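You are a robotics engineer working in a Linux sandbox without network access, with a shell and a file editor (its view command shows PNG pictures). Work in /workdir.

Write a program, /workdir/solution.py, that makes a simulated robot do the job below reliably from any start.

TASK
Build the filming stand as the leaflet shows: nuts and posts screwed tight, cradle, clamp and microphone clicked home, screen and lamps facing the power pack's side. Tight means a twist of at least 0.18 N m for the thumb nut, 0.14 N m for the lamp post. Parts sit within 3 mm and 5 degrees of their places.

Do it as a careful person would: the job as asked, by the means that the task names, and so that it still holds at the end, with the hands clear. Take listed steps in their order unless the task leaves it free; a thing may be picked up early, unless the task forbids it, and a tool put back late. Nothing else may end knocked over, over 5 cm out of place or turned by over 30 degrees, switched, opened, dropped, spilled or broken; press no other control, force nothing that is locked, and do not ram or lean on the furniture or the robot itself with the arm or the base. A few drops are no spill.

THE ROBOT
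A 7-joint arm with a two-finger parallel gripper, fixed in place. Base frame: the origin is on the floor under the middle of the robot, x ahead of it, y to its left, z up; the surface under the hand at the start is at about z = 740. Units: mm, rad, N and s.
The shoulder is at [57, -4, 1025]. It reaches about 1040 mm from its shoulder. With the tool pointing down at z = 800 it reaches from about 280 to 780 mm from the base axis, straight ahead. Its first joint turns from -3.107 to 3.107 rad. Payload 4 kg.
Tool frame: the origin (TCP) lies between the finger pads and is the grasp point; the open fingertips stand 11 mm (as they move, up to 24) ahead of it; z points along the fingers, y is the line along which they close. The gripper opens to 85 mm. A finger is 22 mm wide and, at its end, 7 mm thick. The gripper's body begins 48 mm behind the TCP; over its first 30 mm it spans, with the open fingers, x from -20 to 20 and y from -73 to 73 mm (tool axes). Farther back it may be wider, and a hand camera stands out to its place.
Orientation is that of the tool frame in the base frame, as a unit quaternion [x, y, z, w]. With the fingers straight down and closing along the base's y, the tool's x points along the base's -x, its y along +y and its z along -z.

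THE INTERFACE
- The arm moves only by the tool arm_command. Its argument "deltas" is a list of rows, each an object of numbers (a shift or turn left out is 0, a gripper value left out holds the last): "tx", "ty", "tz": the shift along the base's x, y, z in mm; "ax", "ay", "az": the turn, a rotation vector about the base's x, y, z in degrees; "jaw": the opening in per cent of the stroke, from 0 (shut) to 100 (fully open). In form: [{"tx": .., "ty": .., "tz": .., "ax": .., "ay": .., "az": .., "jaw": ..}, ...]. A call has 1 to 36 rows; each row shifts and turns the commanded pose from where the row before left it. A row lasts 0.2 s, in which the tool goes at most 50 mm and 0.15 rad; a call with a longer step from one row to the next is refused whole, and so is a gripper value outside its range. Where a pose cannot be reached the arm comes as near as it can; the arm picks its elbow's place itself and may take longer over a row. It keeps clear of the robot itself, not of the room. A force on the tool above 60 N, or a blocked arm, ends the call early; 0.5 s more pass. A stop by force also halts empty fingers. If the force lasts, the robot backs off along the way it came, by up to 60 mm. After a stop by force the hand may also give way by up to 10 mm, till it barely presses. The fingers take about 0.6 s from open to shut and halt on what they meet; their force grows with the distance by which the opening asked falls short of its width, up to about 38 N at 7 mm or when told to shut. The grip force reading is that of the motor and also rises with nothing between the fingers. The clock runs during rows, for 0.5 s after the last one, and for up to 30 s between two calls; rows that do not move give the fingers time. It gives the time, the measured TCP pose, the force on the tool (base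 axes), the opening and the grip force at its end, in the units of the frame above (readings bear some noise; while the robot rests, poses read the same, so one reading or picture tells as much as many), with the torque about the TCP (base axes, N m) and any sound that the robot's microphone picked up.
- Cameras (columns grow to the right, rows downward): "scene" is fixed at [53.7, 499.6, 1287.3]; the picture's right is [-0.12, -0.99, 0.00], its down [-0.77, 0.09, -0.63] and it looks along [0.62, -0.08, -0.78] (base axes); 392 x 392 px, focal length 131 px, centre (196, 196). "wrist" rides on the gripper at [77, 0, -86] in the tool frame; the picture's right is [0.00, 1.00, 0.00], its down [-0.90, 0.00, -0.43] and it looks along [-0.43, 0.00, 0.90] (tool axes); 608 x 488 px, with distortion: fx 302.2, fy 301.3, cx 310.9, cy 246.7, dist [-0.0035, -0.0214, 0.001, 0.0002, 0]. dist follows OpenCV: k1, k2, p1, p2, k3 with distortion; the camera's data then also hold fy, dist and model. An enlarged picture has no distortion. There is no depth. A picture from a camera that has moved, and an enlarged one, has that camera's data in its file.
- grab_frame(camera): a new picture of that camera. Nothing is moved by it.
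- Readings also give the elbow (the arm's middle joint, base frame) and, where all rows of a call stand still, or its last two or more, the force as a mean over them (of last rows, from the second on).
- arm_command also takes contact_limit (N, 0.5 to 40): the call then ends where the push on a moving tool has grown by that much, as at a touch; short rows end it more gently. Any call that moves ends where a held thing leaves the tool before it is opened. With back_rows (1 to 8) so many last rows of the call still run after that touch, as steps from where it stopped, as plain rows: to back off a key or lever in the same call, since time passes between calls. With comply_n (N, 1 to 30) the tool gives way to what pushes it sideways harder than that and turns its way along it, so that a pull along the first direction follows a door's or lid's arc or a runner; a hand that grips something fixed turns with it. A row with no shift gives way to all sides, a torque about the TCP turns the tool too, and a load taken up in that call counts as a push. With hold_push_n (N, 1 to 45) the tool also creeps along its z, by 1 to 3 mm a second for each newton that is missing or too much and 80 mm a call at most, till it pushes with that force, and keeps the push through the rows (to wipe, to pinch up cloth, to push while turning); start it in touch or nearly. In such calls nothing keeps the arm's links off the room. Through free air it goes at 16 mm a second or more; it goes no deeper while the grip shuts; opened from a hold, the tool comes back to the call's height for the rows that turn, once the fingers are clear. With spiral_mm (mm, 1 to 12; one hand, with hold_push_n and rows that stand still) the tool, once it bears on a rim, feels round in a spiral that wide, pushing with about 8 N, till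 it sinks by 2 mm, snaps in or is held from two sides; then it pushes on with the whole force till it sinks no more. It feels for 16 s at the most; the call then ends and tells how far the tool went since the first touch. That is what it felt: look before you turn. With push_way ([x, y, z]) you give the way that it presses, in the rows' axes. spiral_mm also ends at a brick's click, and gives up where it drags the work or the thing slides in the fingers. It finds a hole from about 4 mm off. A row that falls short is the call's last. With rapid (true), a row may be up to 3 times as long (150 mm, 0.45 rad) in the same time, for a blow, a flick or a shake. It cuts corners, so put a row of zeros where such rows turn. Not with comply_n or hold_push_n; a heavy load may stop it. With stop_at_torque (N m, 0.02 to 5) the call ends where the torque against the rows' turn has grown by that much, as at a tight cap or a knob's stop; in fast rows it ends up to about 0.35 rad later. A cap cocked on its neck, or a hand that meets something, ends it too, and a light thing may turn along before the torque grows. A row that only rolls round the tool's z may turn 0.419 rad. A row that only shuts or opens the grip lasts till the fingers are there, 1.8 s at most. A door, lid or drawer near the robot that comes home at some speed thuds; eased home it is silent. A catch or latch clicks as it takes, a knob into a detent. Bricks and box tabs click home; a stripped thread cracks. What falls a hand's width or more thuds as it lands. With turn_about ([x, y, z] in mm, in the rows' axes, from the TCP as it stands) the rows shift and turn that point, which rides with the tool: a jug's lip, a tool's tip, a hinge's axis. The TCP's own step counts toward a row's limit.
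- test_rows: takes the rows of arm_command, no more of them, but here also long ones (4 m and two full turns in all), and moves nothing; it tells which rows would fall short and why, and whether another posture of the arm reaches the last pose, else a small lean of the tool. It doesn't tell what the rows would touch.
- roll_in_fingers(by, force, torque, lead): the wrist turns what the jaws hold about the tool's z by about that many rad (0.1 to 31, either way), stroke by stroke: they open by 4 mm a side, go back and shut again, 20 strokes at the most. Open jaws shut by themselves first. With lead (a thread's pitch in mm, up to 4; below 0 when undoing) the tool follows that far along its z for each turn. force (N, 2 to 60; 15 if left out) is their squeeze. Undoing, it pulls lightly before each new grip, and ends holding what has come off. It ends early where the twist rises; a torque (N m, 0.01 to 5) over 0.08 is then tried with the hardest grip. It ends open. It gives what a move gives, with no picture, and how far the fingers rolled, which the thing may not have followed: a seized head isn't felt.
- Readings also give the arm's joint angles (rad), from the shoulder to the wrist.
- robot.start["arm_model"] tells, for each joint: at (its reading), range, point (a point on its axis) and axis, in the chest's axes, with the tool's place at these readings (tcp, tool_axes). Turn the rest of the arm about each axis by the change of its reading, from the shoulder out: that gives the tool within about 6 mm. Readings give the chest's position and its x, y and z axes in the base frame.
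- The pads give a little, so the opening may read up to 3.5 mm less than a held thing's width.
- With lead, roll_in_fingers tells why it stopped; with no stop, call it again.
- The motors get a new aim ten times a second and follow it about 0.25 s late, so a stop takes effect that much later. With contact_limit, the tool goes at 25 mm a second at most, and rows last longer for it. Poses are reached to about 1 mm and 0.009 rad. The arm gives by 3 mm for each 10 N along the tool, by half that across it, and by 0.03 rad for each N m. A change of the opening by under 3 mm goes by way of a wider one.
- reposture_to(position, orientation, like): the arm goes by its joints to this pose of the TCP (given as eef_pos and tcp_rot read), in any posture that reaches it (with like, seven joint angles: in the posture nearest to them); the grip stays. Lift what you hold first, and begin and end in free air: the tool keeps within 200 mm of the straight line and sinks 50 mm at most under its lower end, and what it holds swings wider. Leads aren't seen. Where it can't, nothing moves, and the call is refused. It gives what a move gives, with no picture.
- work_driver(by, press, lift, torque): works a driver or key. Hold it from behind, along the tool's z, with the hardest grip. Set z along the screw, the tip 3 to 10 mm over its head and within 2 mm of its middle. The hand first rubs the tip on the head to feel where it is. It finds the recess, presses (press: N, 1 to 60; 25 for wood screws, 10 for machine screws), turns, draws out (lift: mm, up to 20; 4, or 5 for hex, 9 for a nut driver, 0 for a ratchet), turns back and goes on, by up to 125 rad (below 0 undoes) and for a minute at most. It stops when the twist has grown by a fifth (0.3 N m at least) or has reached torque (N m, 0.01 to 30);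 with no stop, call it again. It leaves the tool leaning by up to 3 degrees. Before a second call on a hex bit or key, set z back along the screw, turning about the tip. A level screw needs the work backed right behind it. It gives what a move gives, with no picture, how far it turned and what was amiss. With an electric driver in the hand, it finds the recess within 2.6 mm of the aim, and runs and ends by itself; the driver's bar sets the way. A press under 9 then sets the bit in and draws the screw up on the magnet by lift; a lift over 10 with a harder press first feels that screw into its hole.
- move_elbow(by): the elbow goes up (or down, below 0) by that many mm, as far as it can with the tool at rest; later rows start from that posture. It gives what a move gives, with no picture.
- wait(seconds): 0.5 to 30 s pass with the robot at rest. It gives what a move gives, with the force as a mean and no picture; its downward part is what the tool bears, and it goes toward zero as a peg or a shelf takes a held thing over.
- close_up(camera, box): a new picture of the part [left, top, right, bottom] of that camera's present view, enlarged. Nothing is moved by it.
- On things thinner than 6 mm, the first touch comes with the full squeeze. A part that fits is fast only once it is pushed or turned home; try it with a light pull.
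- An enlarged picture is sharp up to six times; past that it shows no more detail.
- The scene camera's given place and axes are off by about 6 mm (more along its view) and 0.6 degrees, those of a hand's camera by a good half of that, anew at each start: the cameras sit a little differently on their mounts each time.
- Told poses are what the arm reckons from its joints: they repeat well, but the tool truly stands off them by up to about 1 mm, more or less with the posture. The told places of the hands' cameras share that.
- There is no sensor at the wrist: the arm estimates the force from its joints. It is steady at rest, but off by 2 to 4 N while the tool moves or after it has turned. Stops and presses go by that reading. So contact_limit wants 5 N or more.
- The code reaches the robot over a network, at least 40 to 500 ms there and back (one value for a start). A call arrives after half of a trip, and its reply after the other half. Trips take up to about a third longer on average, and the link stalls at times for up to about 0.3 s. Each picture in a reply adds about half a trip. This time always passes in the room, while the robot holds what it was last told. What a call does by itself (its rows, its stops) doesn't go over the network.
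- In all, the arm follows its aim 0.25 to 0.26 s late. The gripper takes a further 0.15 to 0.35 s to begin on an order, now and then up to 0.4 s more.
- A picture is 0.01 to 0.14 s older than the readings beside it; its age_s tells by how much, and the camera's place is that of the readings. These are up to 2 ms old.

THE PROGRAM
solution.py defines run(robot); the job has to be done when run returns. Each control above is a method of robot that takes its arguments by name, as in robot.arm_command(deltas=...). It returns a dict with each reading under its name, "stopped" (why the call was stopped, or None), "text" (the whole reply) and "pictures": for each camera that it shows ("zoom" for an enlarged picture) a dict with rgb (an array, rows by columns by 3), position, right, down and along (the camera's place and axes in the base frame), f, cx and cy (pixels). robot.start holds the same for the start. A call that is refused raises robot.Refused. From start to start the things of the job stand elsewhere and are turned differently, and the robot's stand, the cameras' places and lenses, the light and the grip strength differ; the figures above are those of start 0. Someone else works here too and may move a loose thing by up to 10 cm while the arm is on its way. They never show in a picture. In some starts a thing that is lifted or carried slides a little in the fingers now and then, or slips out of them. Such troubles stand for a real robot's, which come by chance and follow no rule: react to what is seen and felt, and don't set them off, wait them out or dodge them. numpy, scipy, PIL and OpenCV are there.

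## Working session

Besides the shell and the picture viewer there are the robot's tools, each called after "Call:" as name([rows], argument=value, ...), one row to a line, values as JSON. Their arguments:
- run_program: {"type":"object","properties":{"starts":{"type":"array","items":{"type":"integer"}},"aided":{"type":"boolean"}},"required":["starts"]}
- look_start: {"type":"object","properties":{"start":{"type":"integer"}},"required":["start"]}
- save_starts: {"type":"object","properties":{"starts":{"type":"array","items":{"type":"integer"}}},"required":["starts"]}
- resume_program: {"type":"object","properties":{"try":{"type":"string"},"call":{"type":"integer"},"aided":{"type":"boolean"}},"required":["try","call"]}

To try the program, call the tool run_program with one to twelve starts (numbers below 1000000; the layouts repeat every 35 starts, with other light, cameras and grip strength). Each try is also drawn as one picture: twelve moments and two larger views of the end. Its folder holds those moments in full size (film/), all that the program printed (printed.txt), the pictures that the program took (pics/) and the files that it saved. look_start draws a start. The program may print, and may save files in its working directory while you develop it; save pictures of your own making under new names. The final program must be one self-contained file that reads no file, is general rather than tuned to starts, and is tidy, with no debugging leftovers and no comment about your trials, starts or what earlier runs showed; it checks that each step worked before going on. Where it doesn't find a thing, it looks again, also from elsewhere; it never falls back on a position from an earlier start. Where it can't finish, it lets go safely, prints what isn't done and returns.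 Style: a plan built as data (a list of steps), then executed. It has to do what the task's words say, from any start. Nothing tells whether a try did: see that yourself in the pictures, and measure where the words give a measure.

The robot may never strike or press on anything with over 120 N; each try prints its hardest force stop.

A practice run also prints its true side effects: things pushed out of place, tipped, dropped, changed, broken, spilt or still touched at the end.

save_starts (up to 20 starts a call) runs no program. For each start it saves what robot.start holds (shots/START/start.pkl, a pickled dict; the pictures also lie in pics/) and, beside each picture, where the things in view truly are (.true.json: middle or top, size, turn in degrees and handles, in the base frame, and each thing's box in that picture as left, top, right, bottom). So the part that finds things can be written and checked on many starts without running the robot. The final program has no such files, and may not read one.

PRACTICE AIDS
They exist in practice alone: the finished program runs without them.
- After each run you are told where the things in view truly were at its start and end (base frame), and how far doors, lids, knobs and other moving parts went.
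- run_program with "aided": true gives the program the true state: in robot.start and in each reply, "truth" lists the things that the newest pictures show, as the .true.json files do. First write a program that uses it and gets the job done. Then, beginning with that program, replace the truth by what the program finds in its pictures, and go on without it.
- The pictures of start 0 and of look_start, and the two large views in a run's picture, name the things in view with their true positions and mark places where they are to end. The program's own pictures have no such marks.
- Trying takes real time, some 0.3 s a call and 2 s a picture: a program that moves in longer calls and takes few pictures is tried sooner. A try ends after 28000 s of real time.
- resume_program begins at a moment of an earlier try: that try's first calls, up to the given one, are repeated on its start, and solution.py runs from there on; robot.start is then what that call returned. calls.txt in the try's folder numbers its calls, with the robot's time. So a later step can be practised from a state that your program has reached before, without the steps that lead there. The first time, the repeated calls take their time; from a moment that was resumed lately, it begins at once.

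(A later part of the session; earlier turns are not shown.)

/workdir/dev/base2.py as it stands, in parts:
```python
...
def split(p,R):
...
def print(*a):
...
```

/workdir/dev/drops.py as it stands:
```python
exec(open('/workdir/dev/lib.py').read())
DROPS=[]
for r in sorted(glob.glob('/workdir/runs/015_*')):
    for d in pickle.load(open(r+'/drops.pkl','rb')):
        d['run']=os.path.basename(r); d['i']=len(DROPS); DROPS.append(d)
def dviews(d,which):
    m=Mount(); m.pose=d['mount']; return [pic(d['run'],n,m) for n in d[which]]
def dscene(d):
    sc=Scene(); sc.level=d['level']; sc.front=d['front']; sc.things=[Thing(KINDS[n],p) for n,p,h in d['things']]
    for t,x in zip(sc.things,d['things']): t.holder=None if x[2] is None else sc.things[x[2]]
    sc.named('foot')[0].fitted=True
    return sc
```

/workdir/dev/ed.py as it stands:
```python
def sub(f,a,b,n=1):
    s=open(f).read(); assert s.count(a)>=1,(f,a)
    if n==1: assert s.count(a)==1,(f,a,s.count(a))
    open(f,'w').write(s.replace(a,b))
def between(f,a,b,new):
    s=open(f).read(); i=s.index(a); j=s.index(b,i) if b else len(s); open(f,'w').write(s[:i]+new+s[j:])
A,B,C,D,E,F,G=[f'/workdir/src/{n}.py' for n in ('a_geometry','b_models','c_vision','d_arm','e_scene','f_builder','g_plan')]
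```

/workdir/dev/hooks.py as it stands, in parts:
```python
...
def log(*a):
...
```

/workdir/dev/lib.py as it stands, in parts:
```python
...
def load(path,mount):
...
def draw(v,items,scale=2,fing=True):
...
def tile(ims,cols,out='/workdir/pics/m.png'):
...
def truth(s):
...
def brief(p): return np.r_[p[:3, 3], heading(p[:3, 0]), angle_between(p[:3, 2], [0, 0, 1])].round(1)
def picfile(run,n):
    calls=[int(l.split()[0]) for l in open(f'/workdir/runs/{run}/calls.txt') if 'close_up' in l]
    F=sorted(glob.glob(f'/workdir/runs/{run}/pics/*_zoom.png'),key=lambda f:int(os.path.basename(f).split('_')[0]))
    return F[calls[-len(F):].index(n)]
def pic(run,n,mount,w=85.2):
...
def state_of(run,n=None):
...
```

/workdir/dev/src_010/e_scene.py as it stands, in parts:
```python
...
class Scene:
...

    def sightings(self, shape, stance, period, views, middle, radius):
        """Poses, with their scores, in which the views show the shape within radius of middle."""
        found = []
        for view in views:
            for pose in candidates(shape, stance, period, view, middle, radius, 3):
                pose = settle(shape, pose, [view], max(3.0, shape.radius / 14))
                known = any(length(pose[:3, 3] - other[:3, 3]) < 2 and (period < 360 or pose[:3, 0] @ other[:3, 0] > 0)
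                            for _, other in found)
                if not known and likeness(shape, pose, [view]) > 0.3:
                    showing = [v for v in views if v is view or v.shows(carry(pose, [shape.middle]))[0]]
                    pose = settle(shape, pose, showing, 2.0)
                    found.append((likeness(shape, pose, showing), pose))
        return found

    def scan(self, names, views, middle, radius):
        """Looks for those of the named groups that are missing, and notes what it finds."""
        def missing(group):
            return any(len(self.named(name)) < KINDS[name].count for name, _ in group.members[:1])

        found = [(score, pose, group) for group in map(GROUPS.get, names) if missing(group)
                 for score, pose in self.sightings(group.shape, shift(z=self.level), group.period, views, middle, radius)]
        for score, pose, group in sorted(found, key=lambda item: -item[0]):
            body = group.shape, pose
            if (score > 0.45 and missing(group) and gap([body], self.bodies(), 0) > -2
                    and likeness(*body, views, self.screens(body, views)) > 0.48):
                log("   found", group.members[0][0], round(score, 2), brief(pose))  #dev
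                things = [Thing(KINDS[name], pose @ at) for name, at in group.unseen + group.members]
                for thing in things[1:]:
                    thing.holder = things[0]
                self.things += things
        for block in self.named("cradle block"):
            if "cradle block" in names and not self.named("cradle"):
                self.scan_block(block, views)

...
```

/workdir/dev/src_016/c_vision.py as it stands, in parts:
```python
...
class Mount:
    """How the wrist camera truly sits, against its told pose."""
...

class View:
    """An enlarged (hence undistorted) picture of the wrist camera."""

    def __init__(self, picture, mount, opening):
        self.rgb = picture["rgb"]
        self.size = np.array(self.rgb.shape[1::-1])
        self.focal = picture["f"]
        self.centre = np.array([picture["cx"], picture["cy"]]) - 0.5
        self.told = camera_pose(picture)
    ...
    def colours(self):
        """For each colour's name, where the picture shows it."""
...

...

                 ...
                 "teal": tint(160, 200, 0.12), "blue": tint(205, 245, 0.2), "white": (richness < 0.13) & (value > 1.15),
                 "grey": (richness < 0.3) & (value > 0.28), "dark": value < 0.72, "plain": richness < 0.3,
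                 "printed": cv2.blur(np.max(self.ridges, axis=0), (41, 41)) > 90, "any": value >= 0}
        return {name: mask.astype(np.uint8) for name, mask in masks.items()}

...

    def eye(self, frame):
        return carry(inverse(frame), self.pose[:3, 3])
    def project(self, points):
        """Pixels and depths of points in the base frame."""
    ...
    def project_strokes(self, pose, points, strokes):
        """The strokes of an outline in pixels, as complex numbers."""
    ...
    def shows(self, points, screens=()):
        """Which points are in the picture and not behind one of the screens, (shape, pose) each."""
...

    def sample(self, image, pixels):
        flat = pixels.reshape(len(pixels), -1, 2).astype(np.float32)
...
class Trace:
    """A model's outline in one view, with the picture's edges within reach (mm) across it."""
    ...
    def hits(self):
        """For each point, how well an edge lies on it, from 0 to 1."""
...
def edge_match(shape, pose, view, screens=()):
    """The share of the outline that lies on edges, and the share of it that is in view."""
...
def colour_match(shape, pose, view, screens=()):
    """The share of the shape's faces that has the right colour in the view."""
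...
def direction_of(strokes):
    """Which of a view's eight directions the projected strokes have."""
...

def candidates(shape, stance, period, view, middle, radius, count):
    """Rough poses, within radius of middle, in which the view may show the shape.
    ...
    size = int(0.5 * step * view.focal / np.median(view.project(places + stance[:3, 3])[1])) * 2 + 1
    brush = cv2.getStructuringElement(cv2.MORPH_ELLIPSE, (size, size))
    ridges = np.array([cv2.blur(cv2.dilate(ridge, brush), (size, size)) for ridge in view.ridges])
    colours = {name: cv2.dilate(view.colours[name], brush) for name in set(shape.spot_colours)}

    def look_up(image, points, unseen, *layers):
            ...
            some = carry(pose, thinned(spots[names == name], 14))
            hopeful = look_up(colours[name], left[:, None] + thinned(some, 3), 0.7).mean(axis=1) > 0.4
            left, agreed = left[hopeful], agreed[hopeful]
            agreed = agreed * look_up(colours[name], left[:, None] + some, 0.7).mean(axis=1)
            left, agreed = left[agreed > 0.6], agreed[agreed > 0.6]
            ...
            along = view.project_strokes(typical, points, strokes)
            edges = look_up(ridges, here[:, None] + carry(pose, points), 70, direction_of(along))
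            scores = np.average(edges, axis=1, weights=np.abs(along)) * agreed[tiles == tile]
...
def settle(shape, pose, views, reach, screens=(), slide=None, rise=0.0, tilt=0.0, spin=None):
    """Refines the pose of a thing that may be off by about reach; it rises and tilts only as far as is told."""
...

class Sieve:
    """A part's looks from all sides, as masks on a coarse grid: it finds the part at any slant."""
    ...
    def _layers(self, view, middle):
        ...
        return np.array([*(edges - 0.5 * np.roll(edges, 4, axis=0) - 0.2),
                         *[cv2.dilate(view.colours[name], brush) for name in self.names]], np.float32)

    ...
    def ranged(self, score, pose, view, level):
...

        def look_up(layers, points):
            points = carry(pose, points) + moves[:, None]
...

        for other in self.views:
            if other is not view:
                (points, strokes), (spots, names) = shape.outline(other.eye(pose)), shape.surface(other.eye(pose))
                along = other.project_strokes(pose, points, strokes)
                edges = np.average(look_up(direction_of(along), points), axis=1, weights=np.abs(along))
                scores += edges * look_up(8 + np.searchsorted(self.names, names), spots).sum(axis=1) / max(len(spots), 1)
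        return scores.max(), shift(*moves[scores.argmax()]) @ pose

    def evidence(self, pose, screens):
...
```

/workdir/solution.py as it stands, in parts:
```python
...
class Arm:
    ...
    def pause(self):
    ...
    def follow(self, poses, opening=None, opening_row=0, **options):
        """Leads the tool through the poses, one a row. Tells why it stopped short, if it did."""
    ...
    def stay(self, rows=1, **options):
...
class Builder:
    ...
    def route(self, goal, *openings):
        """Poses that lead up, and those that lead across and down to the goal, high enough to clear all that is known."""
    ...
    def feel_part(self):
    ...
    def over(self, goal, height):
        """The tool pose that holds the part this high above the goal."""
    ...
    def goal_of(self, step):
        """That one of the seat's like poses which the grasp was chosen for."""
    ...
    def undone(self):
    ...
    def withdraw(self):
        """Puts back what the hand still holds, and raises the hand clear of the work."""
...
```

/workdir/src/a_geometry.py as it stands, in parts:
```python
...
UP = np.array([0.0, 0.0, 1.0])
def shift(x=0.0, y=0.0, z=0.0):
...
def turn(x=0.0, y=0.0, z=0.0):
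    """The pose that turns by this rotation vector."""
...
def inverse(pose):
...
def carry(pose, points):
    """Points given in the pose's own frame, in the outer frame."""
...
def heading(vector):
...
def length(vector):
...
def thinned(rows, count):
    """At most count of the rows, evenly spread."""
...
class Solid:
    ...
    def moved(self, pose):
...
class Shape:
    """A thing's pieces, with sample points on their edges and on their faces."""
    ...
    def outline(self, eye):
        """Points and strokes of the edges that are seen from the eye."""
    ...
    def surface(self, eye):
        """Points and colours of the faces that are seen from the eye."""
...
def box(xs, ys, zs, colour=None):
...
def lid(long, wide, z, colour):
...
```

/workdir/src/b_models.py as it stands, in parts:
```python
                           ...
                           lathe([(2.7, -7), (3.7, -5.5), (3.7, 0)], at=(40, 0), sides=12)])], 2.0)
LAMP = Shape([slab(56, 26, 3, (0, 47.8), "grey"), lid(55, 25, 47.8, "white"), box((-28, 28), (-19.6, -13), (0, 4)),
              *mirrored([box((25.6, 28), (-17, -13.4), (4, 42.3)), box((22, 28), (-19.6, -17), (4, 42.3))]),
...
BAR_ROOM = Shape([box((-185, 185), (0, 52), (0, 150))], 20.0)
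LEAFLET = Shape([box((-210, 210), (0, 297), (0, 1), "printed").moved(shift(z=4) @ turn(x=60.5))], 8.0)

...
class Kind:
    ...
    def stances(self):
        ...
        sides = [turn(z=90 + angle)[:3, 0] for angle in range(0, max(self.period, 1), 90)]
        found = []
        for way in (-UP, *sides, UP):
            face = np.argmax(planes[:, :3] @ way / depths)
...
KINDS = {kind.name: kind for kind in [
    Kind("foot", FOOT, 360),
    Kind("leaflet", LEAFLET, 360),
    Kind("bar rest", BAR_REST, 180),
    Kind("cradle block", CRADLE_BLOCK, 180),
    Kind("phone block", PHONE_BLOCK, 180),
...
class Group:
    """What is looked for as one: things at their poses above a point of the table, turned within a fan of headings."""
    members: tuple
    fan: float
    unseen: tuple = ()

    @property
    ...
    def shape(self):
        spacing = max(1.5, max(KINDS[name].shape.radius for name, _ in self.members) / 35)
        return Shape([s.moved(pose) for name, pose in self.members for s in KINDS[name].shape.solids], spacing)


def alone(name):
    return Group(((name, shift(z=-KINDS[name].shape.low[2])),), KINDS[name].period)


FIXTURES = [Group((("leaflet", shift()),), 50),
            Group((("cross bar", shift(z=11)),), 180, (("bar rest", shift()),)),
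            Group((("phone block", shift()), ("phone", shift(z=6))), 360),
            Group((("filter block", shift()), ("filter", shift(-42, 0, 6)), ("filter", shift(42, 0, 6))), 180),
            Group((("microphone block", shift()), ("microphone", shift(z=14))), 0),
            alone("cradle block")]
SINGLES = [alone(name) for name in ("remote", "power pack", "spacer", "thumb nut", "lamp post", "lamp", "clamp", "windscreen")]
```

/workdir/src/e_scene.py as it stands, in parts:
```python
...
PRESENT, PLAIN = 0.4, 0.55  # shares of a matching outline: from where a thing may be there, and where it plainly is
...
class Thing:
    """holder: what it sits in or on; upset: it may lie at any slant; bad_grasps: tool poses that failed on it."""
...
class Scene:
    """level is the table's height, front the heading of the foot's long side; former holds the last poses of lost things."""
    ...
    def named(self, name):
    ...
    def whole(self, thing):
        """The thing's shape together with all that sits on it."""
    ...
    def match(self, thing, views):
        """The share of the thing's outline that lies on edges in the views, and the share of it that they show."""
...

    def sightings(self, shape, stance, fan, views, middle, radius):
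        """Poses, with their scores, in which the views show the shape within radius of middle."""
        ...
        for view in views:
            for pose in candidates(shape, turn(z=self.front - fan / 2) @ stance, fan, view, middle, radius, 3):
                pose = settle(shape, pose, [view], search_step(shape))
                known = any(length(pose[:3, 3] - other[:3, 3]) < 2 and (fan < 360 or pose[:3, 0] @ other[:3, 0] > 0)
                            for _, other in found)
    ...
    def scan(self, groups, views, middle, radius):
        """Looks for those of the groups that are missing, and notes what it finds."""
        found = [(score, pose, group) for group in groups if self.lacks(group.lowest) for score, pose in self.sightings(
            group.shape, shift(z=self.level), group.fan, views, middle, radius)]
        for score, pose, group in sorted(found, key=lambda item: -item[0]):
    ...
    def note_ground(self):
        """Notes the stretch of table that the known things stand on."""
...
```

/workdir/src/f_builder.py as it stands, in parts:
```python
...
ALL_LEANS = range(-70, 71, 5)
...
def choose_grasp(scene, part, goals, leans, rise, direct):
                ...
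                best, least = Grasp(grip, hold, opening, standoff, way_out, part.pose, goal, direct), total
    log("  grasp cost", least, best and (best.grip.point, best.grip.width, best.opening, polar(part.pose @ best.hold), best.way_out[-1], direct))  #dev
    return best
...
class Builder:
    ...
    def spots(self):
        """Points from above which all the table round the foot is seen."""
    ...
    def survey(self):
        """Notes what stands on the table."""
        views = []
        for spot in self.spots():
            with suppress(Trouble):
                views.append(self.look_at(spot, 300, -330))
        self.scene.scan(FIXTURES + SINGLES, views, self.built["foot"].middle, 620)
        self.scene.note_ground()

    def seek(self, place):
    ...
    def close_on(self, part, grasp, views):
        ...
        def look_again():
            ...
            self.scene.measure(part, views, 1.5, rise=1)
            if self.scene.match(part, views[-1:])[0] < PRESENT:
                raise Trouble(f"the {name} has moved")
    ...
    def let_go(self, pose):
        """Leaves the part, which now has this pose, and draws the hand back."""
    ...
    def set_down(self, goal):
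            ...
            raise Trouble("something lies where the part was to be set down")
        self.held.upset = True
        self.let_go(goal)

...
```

View /workdir/pics/m.png

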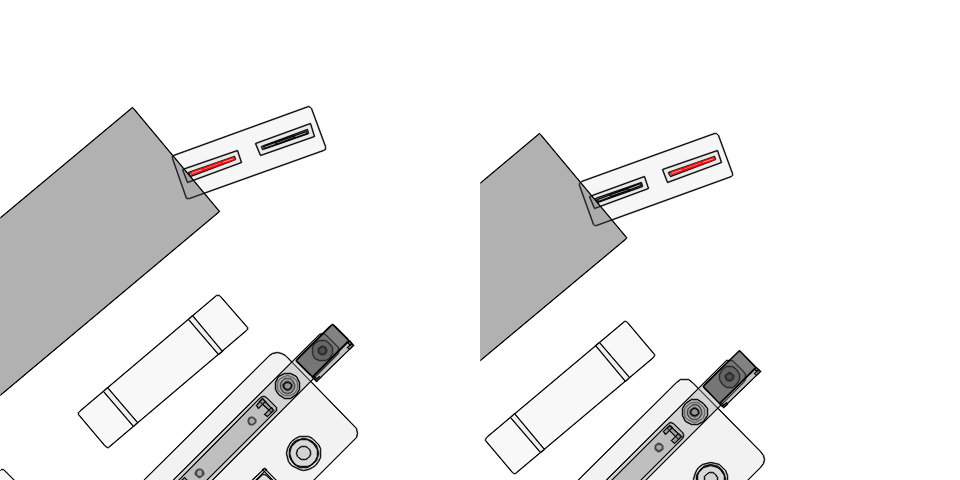

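```bash
cd /workdir && export OMP_NUM_THREADS=1 OPENBLAS_NUM_THREADS=1 && python3 - <<'EOF'
exec(open('/workdir/dev/lib.py').read())
from collections import Counter
C=Counter()
for s in range(35):
    for n in {t['name'] for t in truth(s)}: C[n]+=1
print(C)
print([t for t in truth(25) if 'leaf' in t['name'] or 'block' in t['name']])
for r in sorted(glob.glob('runs/01[3467]_*')):
    try: b=state_of(os.path.basename(r),60)
    except Exception as e: continue
    f=b.built['foot'].pose; L=b.scene.named('leaflet'); bar=b.scene.named('cross bar')[0]
    print(r,brief(f),[brief(inverse(f)@l.pose) for l in L],brief(inverse(f)@bar.pose))
EOF
ls runs/007_start25 | head -30
```

```text
Counter({'phone cradle': 35, 'video lamp': 35, 'filming phone': 35, 'power pack': 35, 'cross bar': 35, 'warm filter': 35, 'lamp post': 35, 'shutter remote': 34, 'foam windscreen': 32, 'thumb nut': 32, 'spacer tube': 32, 'top clamp': 20, 'microphone': 11, 'stand foot': 7, 'filter block': 5, 'bar rest': 4, 'leaflet': 2, 'microphone block': 2})
[]
runs/013_start1 [482.6 396.  739.6 -45.    0. ] [array([-103.9,  230.4,    0. ,    2.2,    0. ])] [ 24.2 142.3  11.    2.5   0. ]
runs/013_start19 [470.9  40.5 739.4 -90.    0. ] [array([239.7, 469.4,   0. ,  -0.1,   0. ])] [ 11.4 129.2  11.   -5.    0. ]
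runs/013_start3 [340.7 468.  739.5 -45.    0. ] [array([ 24.2, 225.8,   0. ,   3.9,   0. ])] [ 29.4 154.6  11.    3.8   0. ]
runs/013_start32 [484.2 327.3 739.5 -45.1   0. ] [array([-98.1, 227. ,  -0. ,  -8.6,   0. ])] [ -1.9 132.3  11.    5.3   0. ]
runs/014_start36 [482.7 397.8 739.3 -44.7   0. ] [array([-102.2,  231. ,    0. ,    2.1,    0. ])] [ 25.7 142.8  11.    2.4   0. ]
runs/014_start40 [374.9 361.5 739.4 -45.    0. ] [array([-35.6, 243. ,  -0. ,   6.2,   0. ])] [ -0.3 130.1  11.   -0.    0. ]
runs/014_start44 [446.7 363.6 739.1 -44.9   0. ] [array([ 38.9, 260.2,   0. ,  -1.3,   0. ])] [ 24.1 122.2  11.    2.4   0. ]
runs/014_start48 [412.6 397.3 739.4 -44.9   0. ] [array([ 21.5, 230. ,  -0. ,   2.5,   0. ])] [  1.5 158.   11.   -6.8   0. ]
runs/014_start60 [413.2 467.6 739.2 -45.1   0. ] [array([-97.8, 239.9,   0. ,  -5. ,   0. ])] [  9.4 135.8  11.   -4.7   0. ]
runs/014_start64 [ 471.6 -111.2  732.9  -90.1    0. ] [array([128.4, 219.1,   0. ,  -1.7,   0. ])] [ 25.1 140.1  11.   10.7   0. ]
runs/014_start66 [623.5  39.  739.2 -89.9   0. ] [array([  5.3, 235.3,  -0. ,   0.4,   0. ])] [ 25.1 159.7  11.   -0.9   0. ]
runs/014_start69 [377.3 433.3 739.2 -45.1   0. ] [array([  1.2, 254.1,  -0. ,  -3.5,   0. ])] [  7.4 119.5  11.   -0.1   0. ]
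runs/016_start101 [622.3  39.5 739.1 -90.    0. ] [array([ -5. , 234.1,   0. ,   0.4,   0. ])] [ 24.7 159.2  11.   -1.2   0. ]
runs/016_start71 [481.3 396.1 739.4 -45.1   0. ] [array([-103.8,  231.5,   -0. ,    2.3,    0. ])] [ 24.5 143.4  11.    2.6   0. ]
runs/016_start73 [340.9 467.2 739.  -45.    0. ] [array([ 24.1, 225.8,   0. ,   3.9,   0. ])] [ 28.8 154.7  11.    3.8   0. ]
runs/016_start75 [374.8 363.8 739.2 -45.    0. ] [array([-35.2, 243. ,  -0. ,   6.2,   0. ])] [  0.1 130.3  11.    0.    0. ]
runs/016_start79 [447.3 362.6 739.  -45.    0. ] [array([ 46.4, 258.7,  -0. ,  -1.7,   0. ])] [ 23.9 122.7  11.    2.5   0. ]
runs/016_start90 [521.2  -8.4 739.3 -90.    0. ] [array([106.8, 219.8,   0. ,   9.1,   0. ])] [  7.5 135.2  11.    0.8   0. ]
runs/016_start95 [410.6 467.8 739.1 -45.    0. ] [array([-97.5, 238.8,   0. ,  -5.2,   0. ])] [  9.5 134.7  11.   -4.8   0. ]
runs/016_start99 [ 470.8 -110.9  739.4  -90.1    0. ] [array([129. , 218.9,   0. ,  -1.9,   0. ])] [ 25.7 139.8  11.   10.6   0. ]
runs/017_start101 [622.3  38.8 739.1 -90.1   0. ] [array([ -5.9, 234.2,  -0. ,   0.4,   0. ])] [ 23.9 159.2  11.   -1.2   0. ]
runs/017_start71 [481.5 396.3 739.3 -45.1   0. ] [array([-103.9,  230.9,   -0. ,    2.2,    0. ])] [ 24.5 142.9  11.    2.6   0. ]
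runs/017_start73 [340.9 467.  738.9 -45.    0. ] [array([ 24.1, 225.9,   0. ,   3.9,   0. ])] [ 28.7 154.9  11.    3.8   0. ]
runs/017_start75 [374.8 363.5 739.1 -45.    0. ] [array([-35.7, 243.3,  -0. ,   6.3,   0. ])] [ -0.3 130.5  11.    0.1   0. ]
runs/017_start79 [447.2 362.6 739.1 -45.1   0. ] [array([ 45.9, 260.5,  -0. ,  -1.2,   0. ])] [ 23.6 122.7  11.    2.5   0. ]
runs/017_start95 [410.4 468.2 739.2 -45.    0. ] [array([-33.5, 232.9,   0. ,  -5.2,   0. ])] [ 10.  134.5  11.   -4.8   0. ]ls: cannot access 'runs/007_start25': No such file or directory
```

```bash
cd /workdir && export OMP_NUM_THREADS=1 OPENBLAS_NUM_THREADS=1 && cat > dev/t29.py <<'EOF'
exec(open('/workdir/dev/lib.py').read())
ims=[]
for run in sys.argv[1:]:
    b=state_of(run,30); L=b.scene.named('leaflet')[0]
    calls=[int(l.split()[0]) for l in open(f'/workdir/runs/{run}/calls.txt') if 'close_up' in l]
    for n in [c for c in calls if c<=26]:
        v=pic(run,n,b.mount); e=edge_match(*L.body,v)
        print(n,np.round(e,2),round(colour_match(*L.body,v),2))
        if e[1]>.1: im=draw(v,[L.body],.66); cv2.putText(im,str(n),(4,14),0,.5,(0,255,255)); ims.append(im)
tile(ims,3)
EOF
python3 dev/t29.py 017_start95
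```

```text
2 [0.71 0.26] 0.78
4 [0.98 0.07] 1.0
5 [0.62 0.08] 1.0
7 [0. 0.] 0.0
9 [0.98 0.08] 1.0
10 [0.99 0.03] 1.0
12 [0. 0.] 0.0
14 [0.99 0.09] 0.94
16 [0. 0.] 0.0
18 [0.71 0.04] 1.0
20 [0.16 0.21] 0.92
22 [0.54 0.47] 0.8
24 [0.73 0.37] 0.86
26 [0.56 0.21] 0.68
```

View /workdir/pics/m.png

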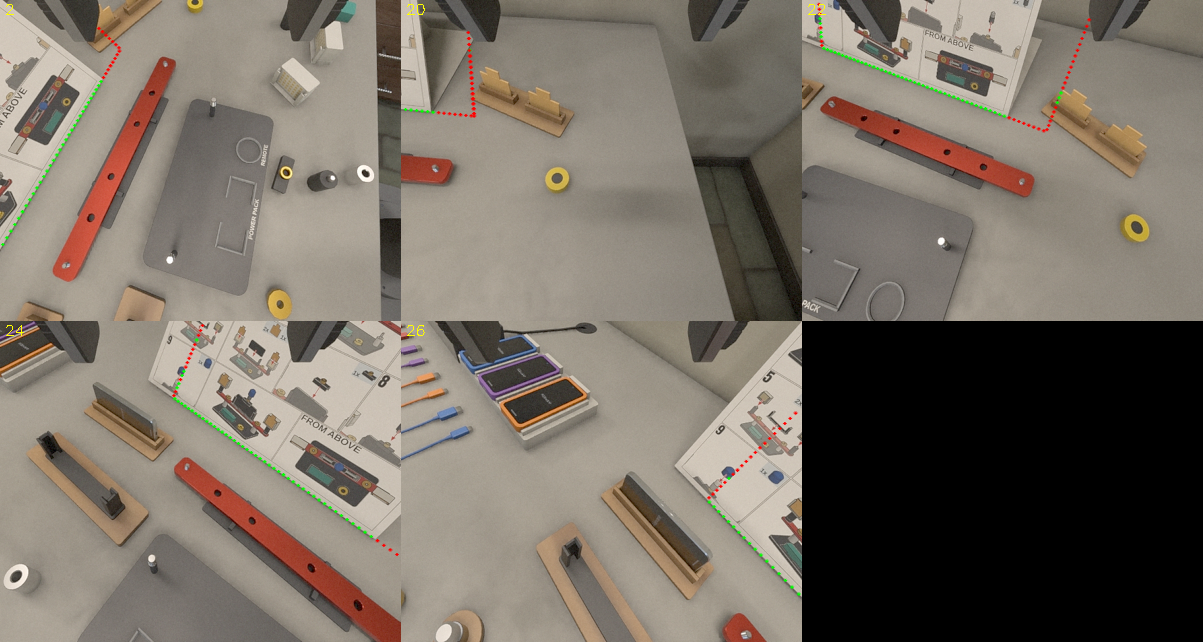

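```bash
cd /workdir && export OMP_NUM_THREADS=1 OPENBLAS_NUM_THREADS=1 && cat > dev/t30.py <<'EOF'
exec(open('/workdir/dev/lib.py').read())
def survey_views(run):
    if run.startswith('015'):
        d=pickle.load(open(f'/workdir/runs/{run}/drops.pkl','rb'))[0]; m=Mount(); m.pose=d['mount']; foot=[p for n,p,h in d['things'] if n=='foot'][0]; last=26
    else:
        S=pickle.load(open(f'/workdir/runs/{run}/states.pkl','rb')); last=min(S); b=state_of(run,last); m=b.mount; foot=b.built['foot'].pose
    calls=[int(l.split()[0]) for l in open(f'/workdir/runs/{run}/calls.txt') if 'close_up' in l]
    return [pic(run,n,m) for n in [c for c in calls if c<=last][-8:]],foot
def one(run):
    views,foot=survey_views(run); sc=Scene(); sc.level=foot[2,3]; sc.front=heading(foot[:3,0]); t0=time.time()
    found=sorted(sc.sightings(LEAFLET,shift(z=sc.level),50,views,foot[:3,3],620),key=lambda i:-i[0]); t1=time.time()
    def support(pose):
        T=[Trace(v,LEAFLET,pose,.8,v.fingers) for v in views]
        return sum((t.hits()-.3)@t.lengths for t in T if t.share)
    out=[]
    for s,p in found[:4]:
        P=[settle(LEAFLET,p@shift(x),views,4) for x in sorted(range(-150,151,2),key=lambda x:-support(p@shift(x)))[:3]]
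        out+=[(support(q),q) for q in P]
    out.sort(key=lambda i:-i[0]); riv=[o for o in out if length(o[1][:3,3]-out[0][1][:3,3])>15][:1]
    return f"{run} {[(round(s,2),brief(inverse(foot)@p)[[0,1,3]].round().tolist()) for s,p in found[:3]]} => {[(round(s),brief(inverse(foot)@p)[[0,1,3]].round().tolist()) for s,p in out[:1]+riv]} {t1-t0:.0f} {time.time()-t1:.0f}"
if __name__=='__main__':
    from multiprocessing import Pool
    with Pool(2) as P:
        for l in P.imap(one,[os.path.basename(r) for r in sorted(glob.glob('/workdir/runs/01[3-7]_*'))]): print(l,flush=True)
EOF
python3 dev/t30.py
```

```text
013_start1 [(0.74, [-103.0, 230.0, 2.0]), (0.29, [-216.0, 232.0, -1.0]), (0.25, [-114.0, 272.0, -9.0])] => [(1436, [-103.0, 230.0, 2.0]), (39, [-114.0, 271.0, -9.0])] 5 6
013_start19 [(0.61, [219.0, 470.0, -0.0]), (0.52, [-56.0, 214.0, -6.0]), (0.44, [344.0, 470.0, -0.0])] => [(1359, [-58.0, 212.0, -7.0]), (290, [237.0, 470.0, -0.0])] 5 5
013_start3 [(0.76, [24.0, 226.0, 4.0]), (0.39, [336.0, 466.0, -0.0]), (0.34, [8.0, 175.0, 4.0])] => [(1504, [24.0, 226.0, 4.0]), (269, [392.0, 466.0, -0.0])] 5 6
013_start32 [(0.71, [-98.0, 228.0, -9.0]), (0.31, [-254.0, 252.0, -9.0]), (0.19, [109.0, 128.0, 2.0])] => [(1199, [-98.0, 228.0, -9.0]), (535, [-208.0, 245.0, -9.0])] 5 7
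014_start36 [(0.73, [-103.0, 230.0, 2.0])] => [(1254, [-103.0, 230.0, 2.0])] 4 2
014_start40 [(0.67, [-43.0, 242.0, 6.0]), (0.56, [297.0, 469.0, -0.0]), (0.32, [-90.0, 238.0, 8.0])] => [(1391, [-36.0, 243.0, 6.0]), (309, [294.0, 469.0, -0.0])] 5 6
014_start44 [(0.71, [39.0, 260.0, -1.0]), (0.61, [46.0, 260.0, -1.0])] => [(1248, [39.0, 260.0, -1.0])] 4 3
014_start48 [(0.59, [32.0, 231.0, 2.0]), (0.55, [23.0, 230.0, 3.0]), (0.24, [114.0, 134.0, -7.0])] => [(1244, [21.0, 230.0, 2.0]), (340, [32.0, 143.0, -7.0])] 5 5
014_start60 [(0.64, [-98.0, 240.0, -5.0]), (0.24, [-95.0, 168.0, -4.0])] => [(1398, [-98.0, 240.0, -5.0]), (34, [-94.0, 167.0, -4.0])] 4 2
014_start64 [(0.62, [127.0, 218.0, -2.0]), (0.42, [139.0, 225.0, 0.0]), (0.23, [140.0, 181.0, 11.0])] => [(961, [128.0, 219.0, -2.0]), (-112, [140.0, 181.0, 10.0])] 3 3
014_start66 [(0.61, [2.0, 235.0, 0.0]), (0.44, [-21.0, 152.0, -1.0])] => [(1170, [-6.0, 235.0, 0.0]), (502, [-12.0, 152.0, -1.0])] 4 2
014_start69 [(0.7, [1.0, 254.0, -3.0]), (0.35, [374.0, 470.0, -0.0]), (0.2, [43.0, 106.0, -1.0])] => [(1168, [1.0, 254.0, -3.0]), (248, [419.0, 470.0, -0.0])] 4 5
015_start12 [(0.62, [-76.0, 203.0, 3.0]), (0.36, [-66.0, 120.0, 6.0]), (0.34, [248.0, 467.0, -0.0])] => [(1412, [-68.0, 203.0, 3.0]), (379, [357.0, 467.0, -0.0])] 4 5
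015_start17 [(0.51, [37.0, 202.0, 3.0]), (0.46, [302.0, 469.0, 0.0]), (0.31, [-32.0, 152.0, -1.0])] => [(1585, [-16.0, 199.0, 3.0]), (277, [228.0, 469.0, 0.0])] 4 4
015_start2 [(0.71, [-15.0, 244.0, 2.0]), (0.45, [-12.0, 246.0, 4.0])] => [(1284, [-16.0, 244.0, 2.0])] 5 3
015_start21 [(0.31, [-46.0, 286.0, -6.0])] => [(260, [-36.0, 284.0, -6.0])] 4 1
015_start26 [(0.68, [-21.0, 224.0, 9.0]), (0.57, [87.0, 241.0, 9.0]), (0.47, [309.0, 473.0, 0.0])] => [(1057, [-22.0, 224.0, 9.0]), (216, [309.0, 473.0, 0.0])] 4 3
015_start7 [(0.72, [62.0, 253.0, 4.0]), (0.33, [38.0, 366.0, 5.0])] => [(1240, [63.0, 253.0, 4.0]), (282, [50.0, 369.0, 4.0])] 4 3
016_start101 [(0.28, [180.0, 149.0, 0.0]), (0.19, [-139.0, 144.0, 2.0])] => [(391, [193.0, 149.0, 0.0]), (353, [112.0, 149.0, 0.0])] 4 3
016_start71 [(0.7, [-103.0, 231.0, 2.0]), (0.25, [-218.0, 232.0, -0.0])] => [(1438, [-103.0, 231.0, 2.0])] 4 2
016_start73 [(0.73, [25.0, 226.0, 4.0]), (0.36, [354.0, 467.0, -0.0]), (0.33, [15.0, 176.0, 4.0])] => [(1412, [25.0, 226.0, 4.0]), (249, [312.0, 468.0, -0.0])] 4 5
016_start75 [(0.77, [-35.0, 243.0, 6.0]), (0.52, [310.0, 468.0, -0.0]), (0.25, [-54.0, 118.0, 0.0])] => [(1396, [-35.0, 243.0, 6.0]), (292, [310.0, 468.0, -0.0])] 4 4
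016_start79 [(0.5, [50.0, 260.0, -1.0]), (0.46, [43.0, 262.0, 1.0]), (0.31, [-403.0, 469.0, 0.0])] => [(994, [39.0, 261.0, -1.0]), (293, [-405.0, 469.0, 0.0])] 4 3
016_start90 [(0.72, [107.0, 220.0, 9.0]), (0.5, [102.0, 226.0, 10.0]), (0.22, [-27.0, 154.0, 1.0])] => [(1004, [106.0, 220.0, 9.0]), (456, [214.0, 245.0, 10.0])] 5 7
016_start95 [(0.72, [-98.0, 239.0, -5.0]), (0.37, [-183.0, 386.0, -5.0]), (0.36, [-208.0, 249.0, -5.0])] => [(1504, [-97.0, 239.0, -5.0]), (393, [315.0, 467.0, -0.0])] 5 5
016_start99 [(0.69, [129.0, 219.0, -2.0]), (0.26, [75.0, 136.0, 11.0]), (0.2, [141.0, 181.0, 10.0])] => [(1108, [129.0, 219.0, -2.0]), (149, [75.0, 135.0, 10.0])] 4 6
017_start101 [(0.71, [-6.0, 234.0, 0.0]), (0.4, [-16.0, 236.0, -2.0]), (0.23, [88.0, 145.0, -3.0])] => [(1418, [-6.0, 234.0, 0.0]), (519, [-12.0, 151.0, -1.0])] 3 6
017_start71 [(0.71, [-103.0, 231.0, 2.0]), (0.26, [-217.0, 232.0, -1.0]), (0.24, [-98.0, 159.0, 4.0])] => [(1477, [-103.0, 231.0, 2.0]), (110, [-83.0, 160.0, 4.0])] 5 6
017_start73 [(0.73, [25.0, 226.0, 4.0]), (0.34, [15.0, 176.0, 4.0]), (0.17, [175.0, 137.0, -10.0])] => [(1413, [25.0, 226.0, 4.0]), (96, [30.0, 177.0, 4.0])] 4 7
017_start75 [(0.76, [-35.0, 243.0, 6.0]), (0.59, [310.0, 469.0, -0.0]), (0.27, [-59.0, 118.0, 0.0])] => [(1412, [-35.0, 243.0, 6.0]), (295, [294.0, 469.0, -0.0])] 5 5
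017_start79 [(0.63, [47.0, 260.0, -1.0]), (0.45, [43.0, 263.0, 1.0]), (0.35, [-396.0, 469.0, 0.0])] => [(1178, [39.0, 260.0, -1.0]), (293, [-406.0, 469.0, 0.0])] 5 4
017_start95 [(0.39, [-94.0, 134.0, -5.0]), (0.37, [-208.0, 249.0, -5.0]), (0.37, [-183.0, 385.0, -5.0])] => [(1487, [-97.0, 239.0, -5.0]), (400, [316.0, 467.0, -0.0])] 5 5
```

```bash
cd /workdir && export OMP_NUM_THREADS=1 OPENBLAS_NUM_THREADS=1 && python3 - <<'EOF'
exec(open('dev/ed.py').read())
sub(C,'''"plain": richness < 0.3,
                 "printed": cv2.blur(np.max(self.ridges, axis=0), (41, 41)) > 90, "any": value >= 0}''','''"plain": richness < 0.3, "any": value >= 0}''')
sub(C,'''    def eye(self, frame):''','''    def widened(self, size):
        """The ridges, made to reach over this many pixels."""
        return np.array([cv2.blur(cv2.dilate(ridge, brush(size)), (size, size)) for ridge in self.ridges])

    def eye(self, frame):''')
sub(C,'''class View:''','''def brush(size):
    return cv2.getStructuringElement(cv2.MORPH_ELLIPSE, (size, size))


class View:''')
sub(C,'''    def sample(self, image, pixels):''','''    def look_up(self, image, points, unseen, *layers):
        """The image's values where the points show."""
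        pixels = self.project(points)[0].round().astype(int)
        kept = np.clip(pixels, 0, self.size - 1)
        return np.where((kept == pixels).all(axis=-1), image[(*layers, kept[..., 1], kept[..., 0])], unseen)

    def sample(self, image, pixels):''')
between(C,'''    brush = cv2.getStructuringElement(cv2.MORPH_ELLIPSE, (size, size))
    ridges =''','    found = []\n    for yaw','''    ridges = view.widened(size)
    colours = {name: cv2.dilate(view.colours[name], brush(size)) for name in set(shape.spot_colours)}
''')
sub(C,'hopeful = look_up','hopeful = view.look_up'); sub(C,'agreed * look_up','agreed * view.look_up'); sub(C,'edges = look_up(ridges','edges = view.look_up(ridges')
sub(C,'''        brush = cv2.getStructuringElement(cv2.MORPH_ELLIPSE, (size, size))
        edges = np.array([cv2.blur(cv2.dilate(ridge * self.fresh[view], brush), (size, size)) for ridge in view.ridges]) / 255
''','''        edges = view.widened(size, self.fresh[view]) / 255
''')
sub(C,"*[cv2.dilate(view.colours[name], brush) for","*[cv2.dilate(view.colours[name], brush(size)) for")
sub(C,"def widened(self, size):","def widened(self, size, weights=1):"); sub(C,"cv2.dilate(ridge, brush(size))","cv2.dilate(ridge * weights, brush(size))")
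between(C,'''        def look_up(layers, points):''','        return scores.max(), shift','''        for other in self.views:
            if other is not view:
                (points, strokes), (spots, names) = shape.outline(other.eye(pose)), shape.surface(other.eye(pose))
                along, layers = other.project_strokes(pose, points, strokes), self.layers[other]
                edges = other.look_up(layers, carry(pose, points) + moves[:, None], 0, direction_of(along))
                colours = other.look_up(layers, carry(pose, spots) + moves[:, None], 0, 8 + np.searchsorted(self.names, names))
                scores += np.average(edges, axis=1, weights=np.abs(along)) * colours.sum(axis=1) / max(len(spots), 1)
''')
sub(C,"/ 10\n\n        for other in self.views:","/ 10\n        for other in self.views:")
sub(C,'''class Sieve:''','''def spot_leaflet(views, foot):
    """The length of the leaflet's outline that lies on edges, and its pose; no single view holds it whole."""
    places = carry(foot, np.stack(np.meshgrid(range(-320, 321, 8), range(96, 441, 8), [0]), axis=-1).reshape(-1, 3))
    points, strokes = (thinned(rows, 80) for rows in LEAFLET.outline(500 * UP))
    ridges = [view.widened(9) for view in views]

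    def likeliest(yaw):
        pose, scores = turn(z=heading(foot[:3, 0]) + yaw), 0
        for view, image in zip(views, ridges):
            if view.shows(places).mean() > 0.1:
                along = view.project_strokes(shift(*places.mean(axis=0)) @ pose, points, strokes)
                scores += view.look_up(image, places[:, None] + carry(pose, points), 90, direction_of(along)).mean(axis=1)
        return settle(LEAFLET, shift(*places[np.argmax(scores)]) @ pose, views, 8)

    def support(pose):
        traces = [Trace(view, LEAFLET, pose, 0.8, view.fingers) for view in views]
        return sum((trace.hits() - 0.3) @ trace.lengths for trace in traces if trace.share)

    return max(((support(pose), pose) for pose in map(likeliest, range(-21, 22, 3))), key=lambda item: item[0])


class Sieve:''')
sub(B,'''box((-210, 210), (0, 297), (0, 1), "printed")''','''box((-210, 210), (0, 297), (0, 1))''')
sub(B,'''FIXTURES = [Group((("leaflet", shift()),), 50),
            Group''','''FIXTURES = [Group''')
EOF
cat > dev/t31.py <<'EOF'
exec(open('/workdir/dev/t30.py').read().split('def one')[0])
def one(run):
    views,foot=survey_views(run); t0=time.time(); s,p=spot_leaflet(views,foot)
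    return f"{run} {s:.0f} {brief(inverse(foot)@p)[[0,1,3]].round().tolist()} {time.time()-t0:.0f}"
if __name__=='__main__':
    from multiprocessing import Pool
    with Pool(2) as P:
        for l in P.imap(one,[os.path.basename(r) for r in sorted(glob.glob('/workdir/runs/01[3-7]_*'))]): print(l,flush=True)
EOF
python3 dev/t31.py; ls runs/007_start7 | head -40 | tr '\n' ' '; ls -d runs/007* | tr '\n' ' '
```

```text
013_start1 1436 [-103.0, 230.0, 2.0] 6
013_start19 1354 [-58.0, 212.0, -7.0] 6
013_start3 1504 [24.0, 226.0, 4.0] 5
013_start32 1200 [-98.0, 228.0, -9.0] 6
014_start36 1255 [-103.0, 230.0, 2.0] 5
014_start40 1391 [-36.0, 243.0, 6.0] 5
014_start44 1248 [39.0, 260.0, -1.0] 4
014_start48 1244 [21.0, 230.0, 2.0] 5
014_start60 1398 [-98.0, 240.0, -5.0] 4
014_start64 962 [128.0, 219.0, -2.0] 5
014_start66 1169 [-6.0, 235.0, 0.0] 5
014_start69 1168 [1.0, 254.0, -3.0] 5
015_start12 1412 [-68.0, 203.0, 3.0] 6
015_start17 1585 [-16.0, 199.0, 3.0] 5
015_start2 1284 [-16.0, 244.0, 2.0] 5
015_start21 1309 [-40.0, 241.0, -6.0] 5
015_start26 1058 [-22.0, 224.0, 9.0] 6
015_start7 1240 [63.0, 253.0, 4.0] 5
016_start101 1405 [-6.0, 234.0, 0.0] 5
016_start71 1438 [-103.0, 231.0, 2.0] 5
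016_start73 1412 [25.0, 226.0, 4.0] 4
016_start75 1396 [-35.0, 243.0, 6.0] 5
016_start79 994 [39.0, 261.0, -1.0] 4
016_start90 1006 [106.0, 220.0, 9.0] 4
016_start95 1504 [-97.0, 239.0, -5.0] 4
016_start99 1108 [129.0, 219.0, -2.0] 4
017_start101 1418 [-6.0, 234.0, 0.0] 5
017_start71 1476 [-103.0, 231.0, 2.0] 6
017_start73 1418 [25.0, 226.0, 4.0] 6
017_start75 1412 [-35.0, 243.0, 6.0] 5
017_start79 1178 [39.0, 260.0, -1.0] 5
017_start95 1487 [-97.0, 239.0, -5.0] 6
c0.pkl c0.png c1.pkl c1.png c2.pkl c2.png calls.txt f0.pkl f0.png film film.png pics printed.txt s0.pkl s0.png s1.pkl s1.png s2.pkl s2.png s3.pkl s3.png s4.pkl s4.png s5.pkl s5.png s6.pkl s6.png s7.pkl s7.png scene_corner.pkl scene_corner.png solution.py runs/007_start0 runs/007_start1 runs/007_start10 runs/007_start11 runs/007_start2 runs/007_start3 runs/007_start4 runs/007_start5 runs/007_start6 runs/007_start7 runs/007_start8 runs/007_start9 
```

```bash
cd /workdir && export OMP_NUM_THREADS=1 OPENBLAS_NUM_THREADS=1 && python3 - <<'EOF'
exec(open('dev/ed.py').read())
sub(F,'''        views = []
        for spot in self.spots():''','''        scene, foot, views = self.scene, self.built["foot"], []
        for spot in self.spots():''')
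sub(F,'''        self.scene.scan(FIXTURES + SINGLES, views, self.built["foot"].middle, 620)
        self.scene.note_ground()
''','''        support, pose = spot_leaflet(views, foot.pose)
        log("   found leaflet", support, brief(pose))  #dev
        if support > 550:
            scene.things.append(Thing(KINDS["leaflet"], pose))
        scene.scan(FIXTURES + SINGLES, views, foot.middle, 620)
        scene.note_ground()
''')
sub(B,'''"grey"), lid(55, 25, 47.8, "white"), box''','''"grey"), box''')
sub(B,'''    """What is looked for as one: things at their poses above a point of the table, turned within a fan of headings."""
    members: tuple
    fan: float
    unseen: tuple = ()
''','''    """What is looked for as one, from afar: things at their poses above a point of the table.

    sheen: pieces that stand for how the light shows on them.
    """
    members: tuple
    period: float
    unseen: tuple = ()
    sheen: tuple = ()
''')
sub(B,'''        return Shape([s.moved(pose) for name, pose in self.members for s in KINDS[name].shape.solids], spacing)''','''        solids = [solid.moved(pose) for name, pose in self.members for solid in KINDS[name].shape.solids]
        return Shape([*solids, *self.sheen], spacing)''')
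sub(B,'''def alone(name):
    return Group(((name, shift(z=-KINDS[name].shape.low[2])),), KINDS[name].period)''','''def alone(name, *sheen):
    return Group(((name, shift(z=-KINDS[name].shape.low[2])),), KINDS[name].period, sheen=sheen)''')
sub(B,'''SINGLES = [alone(name) for name in ("remote", "power pack", "spacer", "thumb nut", "lamp post", "lamp", "clamp", "windscreen")]''','''SINGLES = [*map(alone, ("remote", "power pack", "spacer", "thumb nut", "lamp post", "clamp", "windscreen")),
           alone("lamp", lid(55, 25, 47.8, "white"))]''')
sub(E,'def sightings(self, shape, stance, fan,','def sightings(self, shape, stance, period,')
sub(E,'candidates(shape, turn(z=self.front - fan / 2) @ stance, fan, view','candidates(shape, stance, period, view')
sub(E,'(fan < 360 or','(period < 360 or'); sub(E,'group.fan','group.period')
sub(F,'self.held.upset = True\n        self.let_go(goal)','self.held.upset = goal[2, 2] < 0.99\n        self.let_go(goal)')
sub(F,'if self.scene.match(part, views[-1:])[0] < PRESENT:','if self.scene.match(part, views[-1:])[0] < 0.3:')
sub(F,'''    log("  grasp cost", least''','''    if len(leans) != len(ALL_LEANS[::3]): log("  grasp cost", least''')
EOF
grep -n "front" src/*.py | head -20; python3 dev/t25.py wide lamp clamp; python3 dev/t25.py close lamp phone
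```

```text
src/b_models.py:4:# A thing's origin lies in the middle of the face that it finally rests on; its front is at -y.
src/e_scene.py:74:    """level is the table's height, front the heading of the foot's long side; former holds the last poses of lost things."""
src/e_scene.py:78:        self.front = 0.0
src/e_scene.py:151:    def tell_front(self, thing, views):
src/e_scene.py:155:        log("   front", thing.kind.name, [round(likeness(thing.kind.shape, pose, views, screens), 2) for pose in poses], brief(poses[0]))  #dev
src/f_builder.py:137:    rests = scene.rests(part, [turn(z=scene.front + yaw) @ stance for stance in kind.stances for yaw in range(0, 360, 45)])
src/f_builder.py:288:        self.scene.level, self.scene.front = foot.pose[2, 3], heading(foot.pose[:3, 0])
src/f_builder.py:370:            scene.tell_front(part, views[1:])
#4 lamp ok 0.64 0.67 (2.5, 0) | 0.36 0.54 (3.1, -1) 29
#5 clamp BAD 0.56 0.73 (999, 0) | 0.11 0.19 (999, 0) 23
#20 lamp ok 0.41 0.75 (1.2, 1) | 0.28 0.58 (2.7, 9) 28
#21 lamp ok 0.75 0.68 (2.0, 1) | 0.48 0.75 (1.1, 1) 26
#22 clamp ok 0.20 0.54 (2.0, 0) | 0.09 0.25 (68.1, 75) 21
#37 lamp ok 0.76 0.71 (1.3, 0) | 0.45 0.61 (1.8, 41) 25
#38 lamp ok 0.68 0.72 (2.0, 1) | 0.49 0.64 (2.3, 179) 25
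#39 clamp ok 0.57 0.72 (2.2, 1) | 0.03 0.37 (149.5, 136) 17
#54 lamp ok 0.59 0.64 (2.1, 3) | 0.38 0.56 (2.3, -5) 23
#55 lamp ok 0.66 0.70 (2.0, 0) | 0.59 0.75 (1.1, 0) 22
#56 clamp ok 0.66 0.72 (1.5, 1) | 0.25 0.41 (216.4, 87) 20
#72 lamp NEAR 0.71 0.72 (4.2, 1) | 0.57 0.68 (4.4, 179) 20
#73 clamp BAD 0.63 0.77 (999, 0) | 0.14 0.38 (999, 0) 18
#88 lamp ok 0.44 0.70 (1.3, -3) | 0.38 0.57 (3.1, 3) 24
#89 lamp ok 0.70 0.67 (2.6, 0) | 0.53 0.71 (0.9, 2) 22
#2 phone ok 0.34 0.73 (1.7, -2) | 0.28 0.63 (2.4, 72) 7
#4 lamp ok 0.67 0.65 (1.7, 0) | 0.42 0.49 (1.2, -1) 10
#17 phone ok 0.56 0.78 (1.8, 0) | 0.54 0.73 (1.6, 0) 12
#20 lamp ok 0.55 0.73 (0.9, 0) | 0.34 0.64 (0.7, 180) 12
#21 lamp ok 0.65 0.67 (1.1, 1) | 0.40 0.54 (2.3, -5) 14
#35 phone ok 0.31 0.78 (1.6, -2) | 0.25 0.66 (1.7, 34) 10
#37 lamp ok 0.77 0.68 (1.2, 1) | 0.39 0.56 (0.9, 42) 11
#38 lamp ok 0.57 0.62 (1.0, 1) | 0.36 0.52 (0.7, 180) 9
#52 phone ok 0.47 0.81 (1.9, 0) | 0.36 0.65 (2.0, 33) 8
#54 lamp ok 0.74 0.65 (1.5, 0) | 0.46 0.54 (1.4, 0) 12
#55 lamp ok 0.64 0.73 (1.1, 0) | 0.44 0.62 (1.1, 180) 9
#69 phone ok 0.58 0.76 (2.9, 0) | 0.55 0.73 (2.5, 0) 11
#72 lamp ok 0.72 0.72 (3.7, 1) | 0.49 0.65 (4.0, 179) 9
#85 phone ok 0.35 0.71 (2.4, 1) | 0.29 0.64 (5.1, -5) 8
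#88 lamp ok 0.72 0.67 (1.7, 0) | 0.42 0.56 (1.7, 0) 11
#89 lamp ok 0.65 0.69 (1.7, 0) | 0.49 0.63 (1.7, 180) 10
```

```bash
cd /workdir && cat > dev/x_slip.py <<'EOF'

_DROP = {'cradle': .5, 'left filter': 1, 'right filter': .6, 'phone': .8, 'clamp': .8, 'microphone': 1, 'windscreen': 1}
_aim0, _done, _rng = Builder.aim, set(), []
def _aim(b, step, doubting):
    if not _rng: _rng.append(np.random.default_rng(int(abs(b.built["foot"].pose[0, 3]) * 100)))
    rng, arm = _rng[0], b.arm
    if step.name not in _done:
        _done.add(step.name)
        if rng.random() < _DROP.get(step.name, 0):
            up, on = b.route(b.over(b.goal_of(step), step.depth + 28)); path = up + on
            k = int(rng.integers(0, max(len(up) + 1, min(int(len(path) * .6), 30))))
            arm.follow(path[:k + 4], min(85, b.grasp.grip.width + 8), k); arm.pause(); arm.stay(3, opening=0)
            log("INDUCED", step.name, k, len(up), len(path), brief(arm.pose)); b.feel_part()
    _aim0(b, step, doubting)
Builder.aim = _aim
_build0 = Builder.build
def _build(b):
    while True:
        try: return _build0(b)
        except Trouble as e:
            st = b.undone[0]; log("GAVE UP", st.name, e)
            if st.kind != 'filter': raise
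            print("GAVE UP", st.name, e); b.withdraw(); b.plan = [s for s in b.plan if s.kind != 'filter' or s.name in b.built]
Builder.build = _build
EOF
python3 dev/build.py dev dev/x_slip.py && python3 -m pyflakes solution.py 2>/dev/null | head
```

```text
(no output)
```

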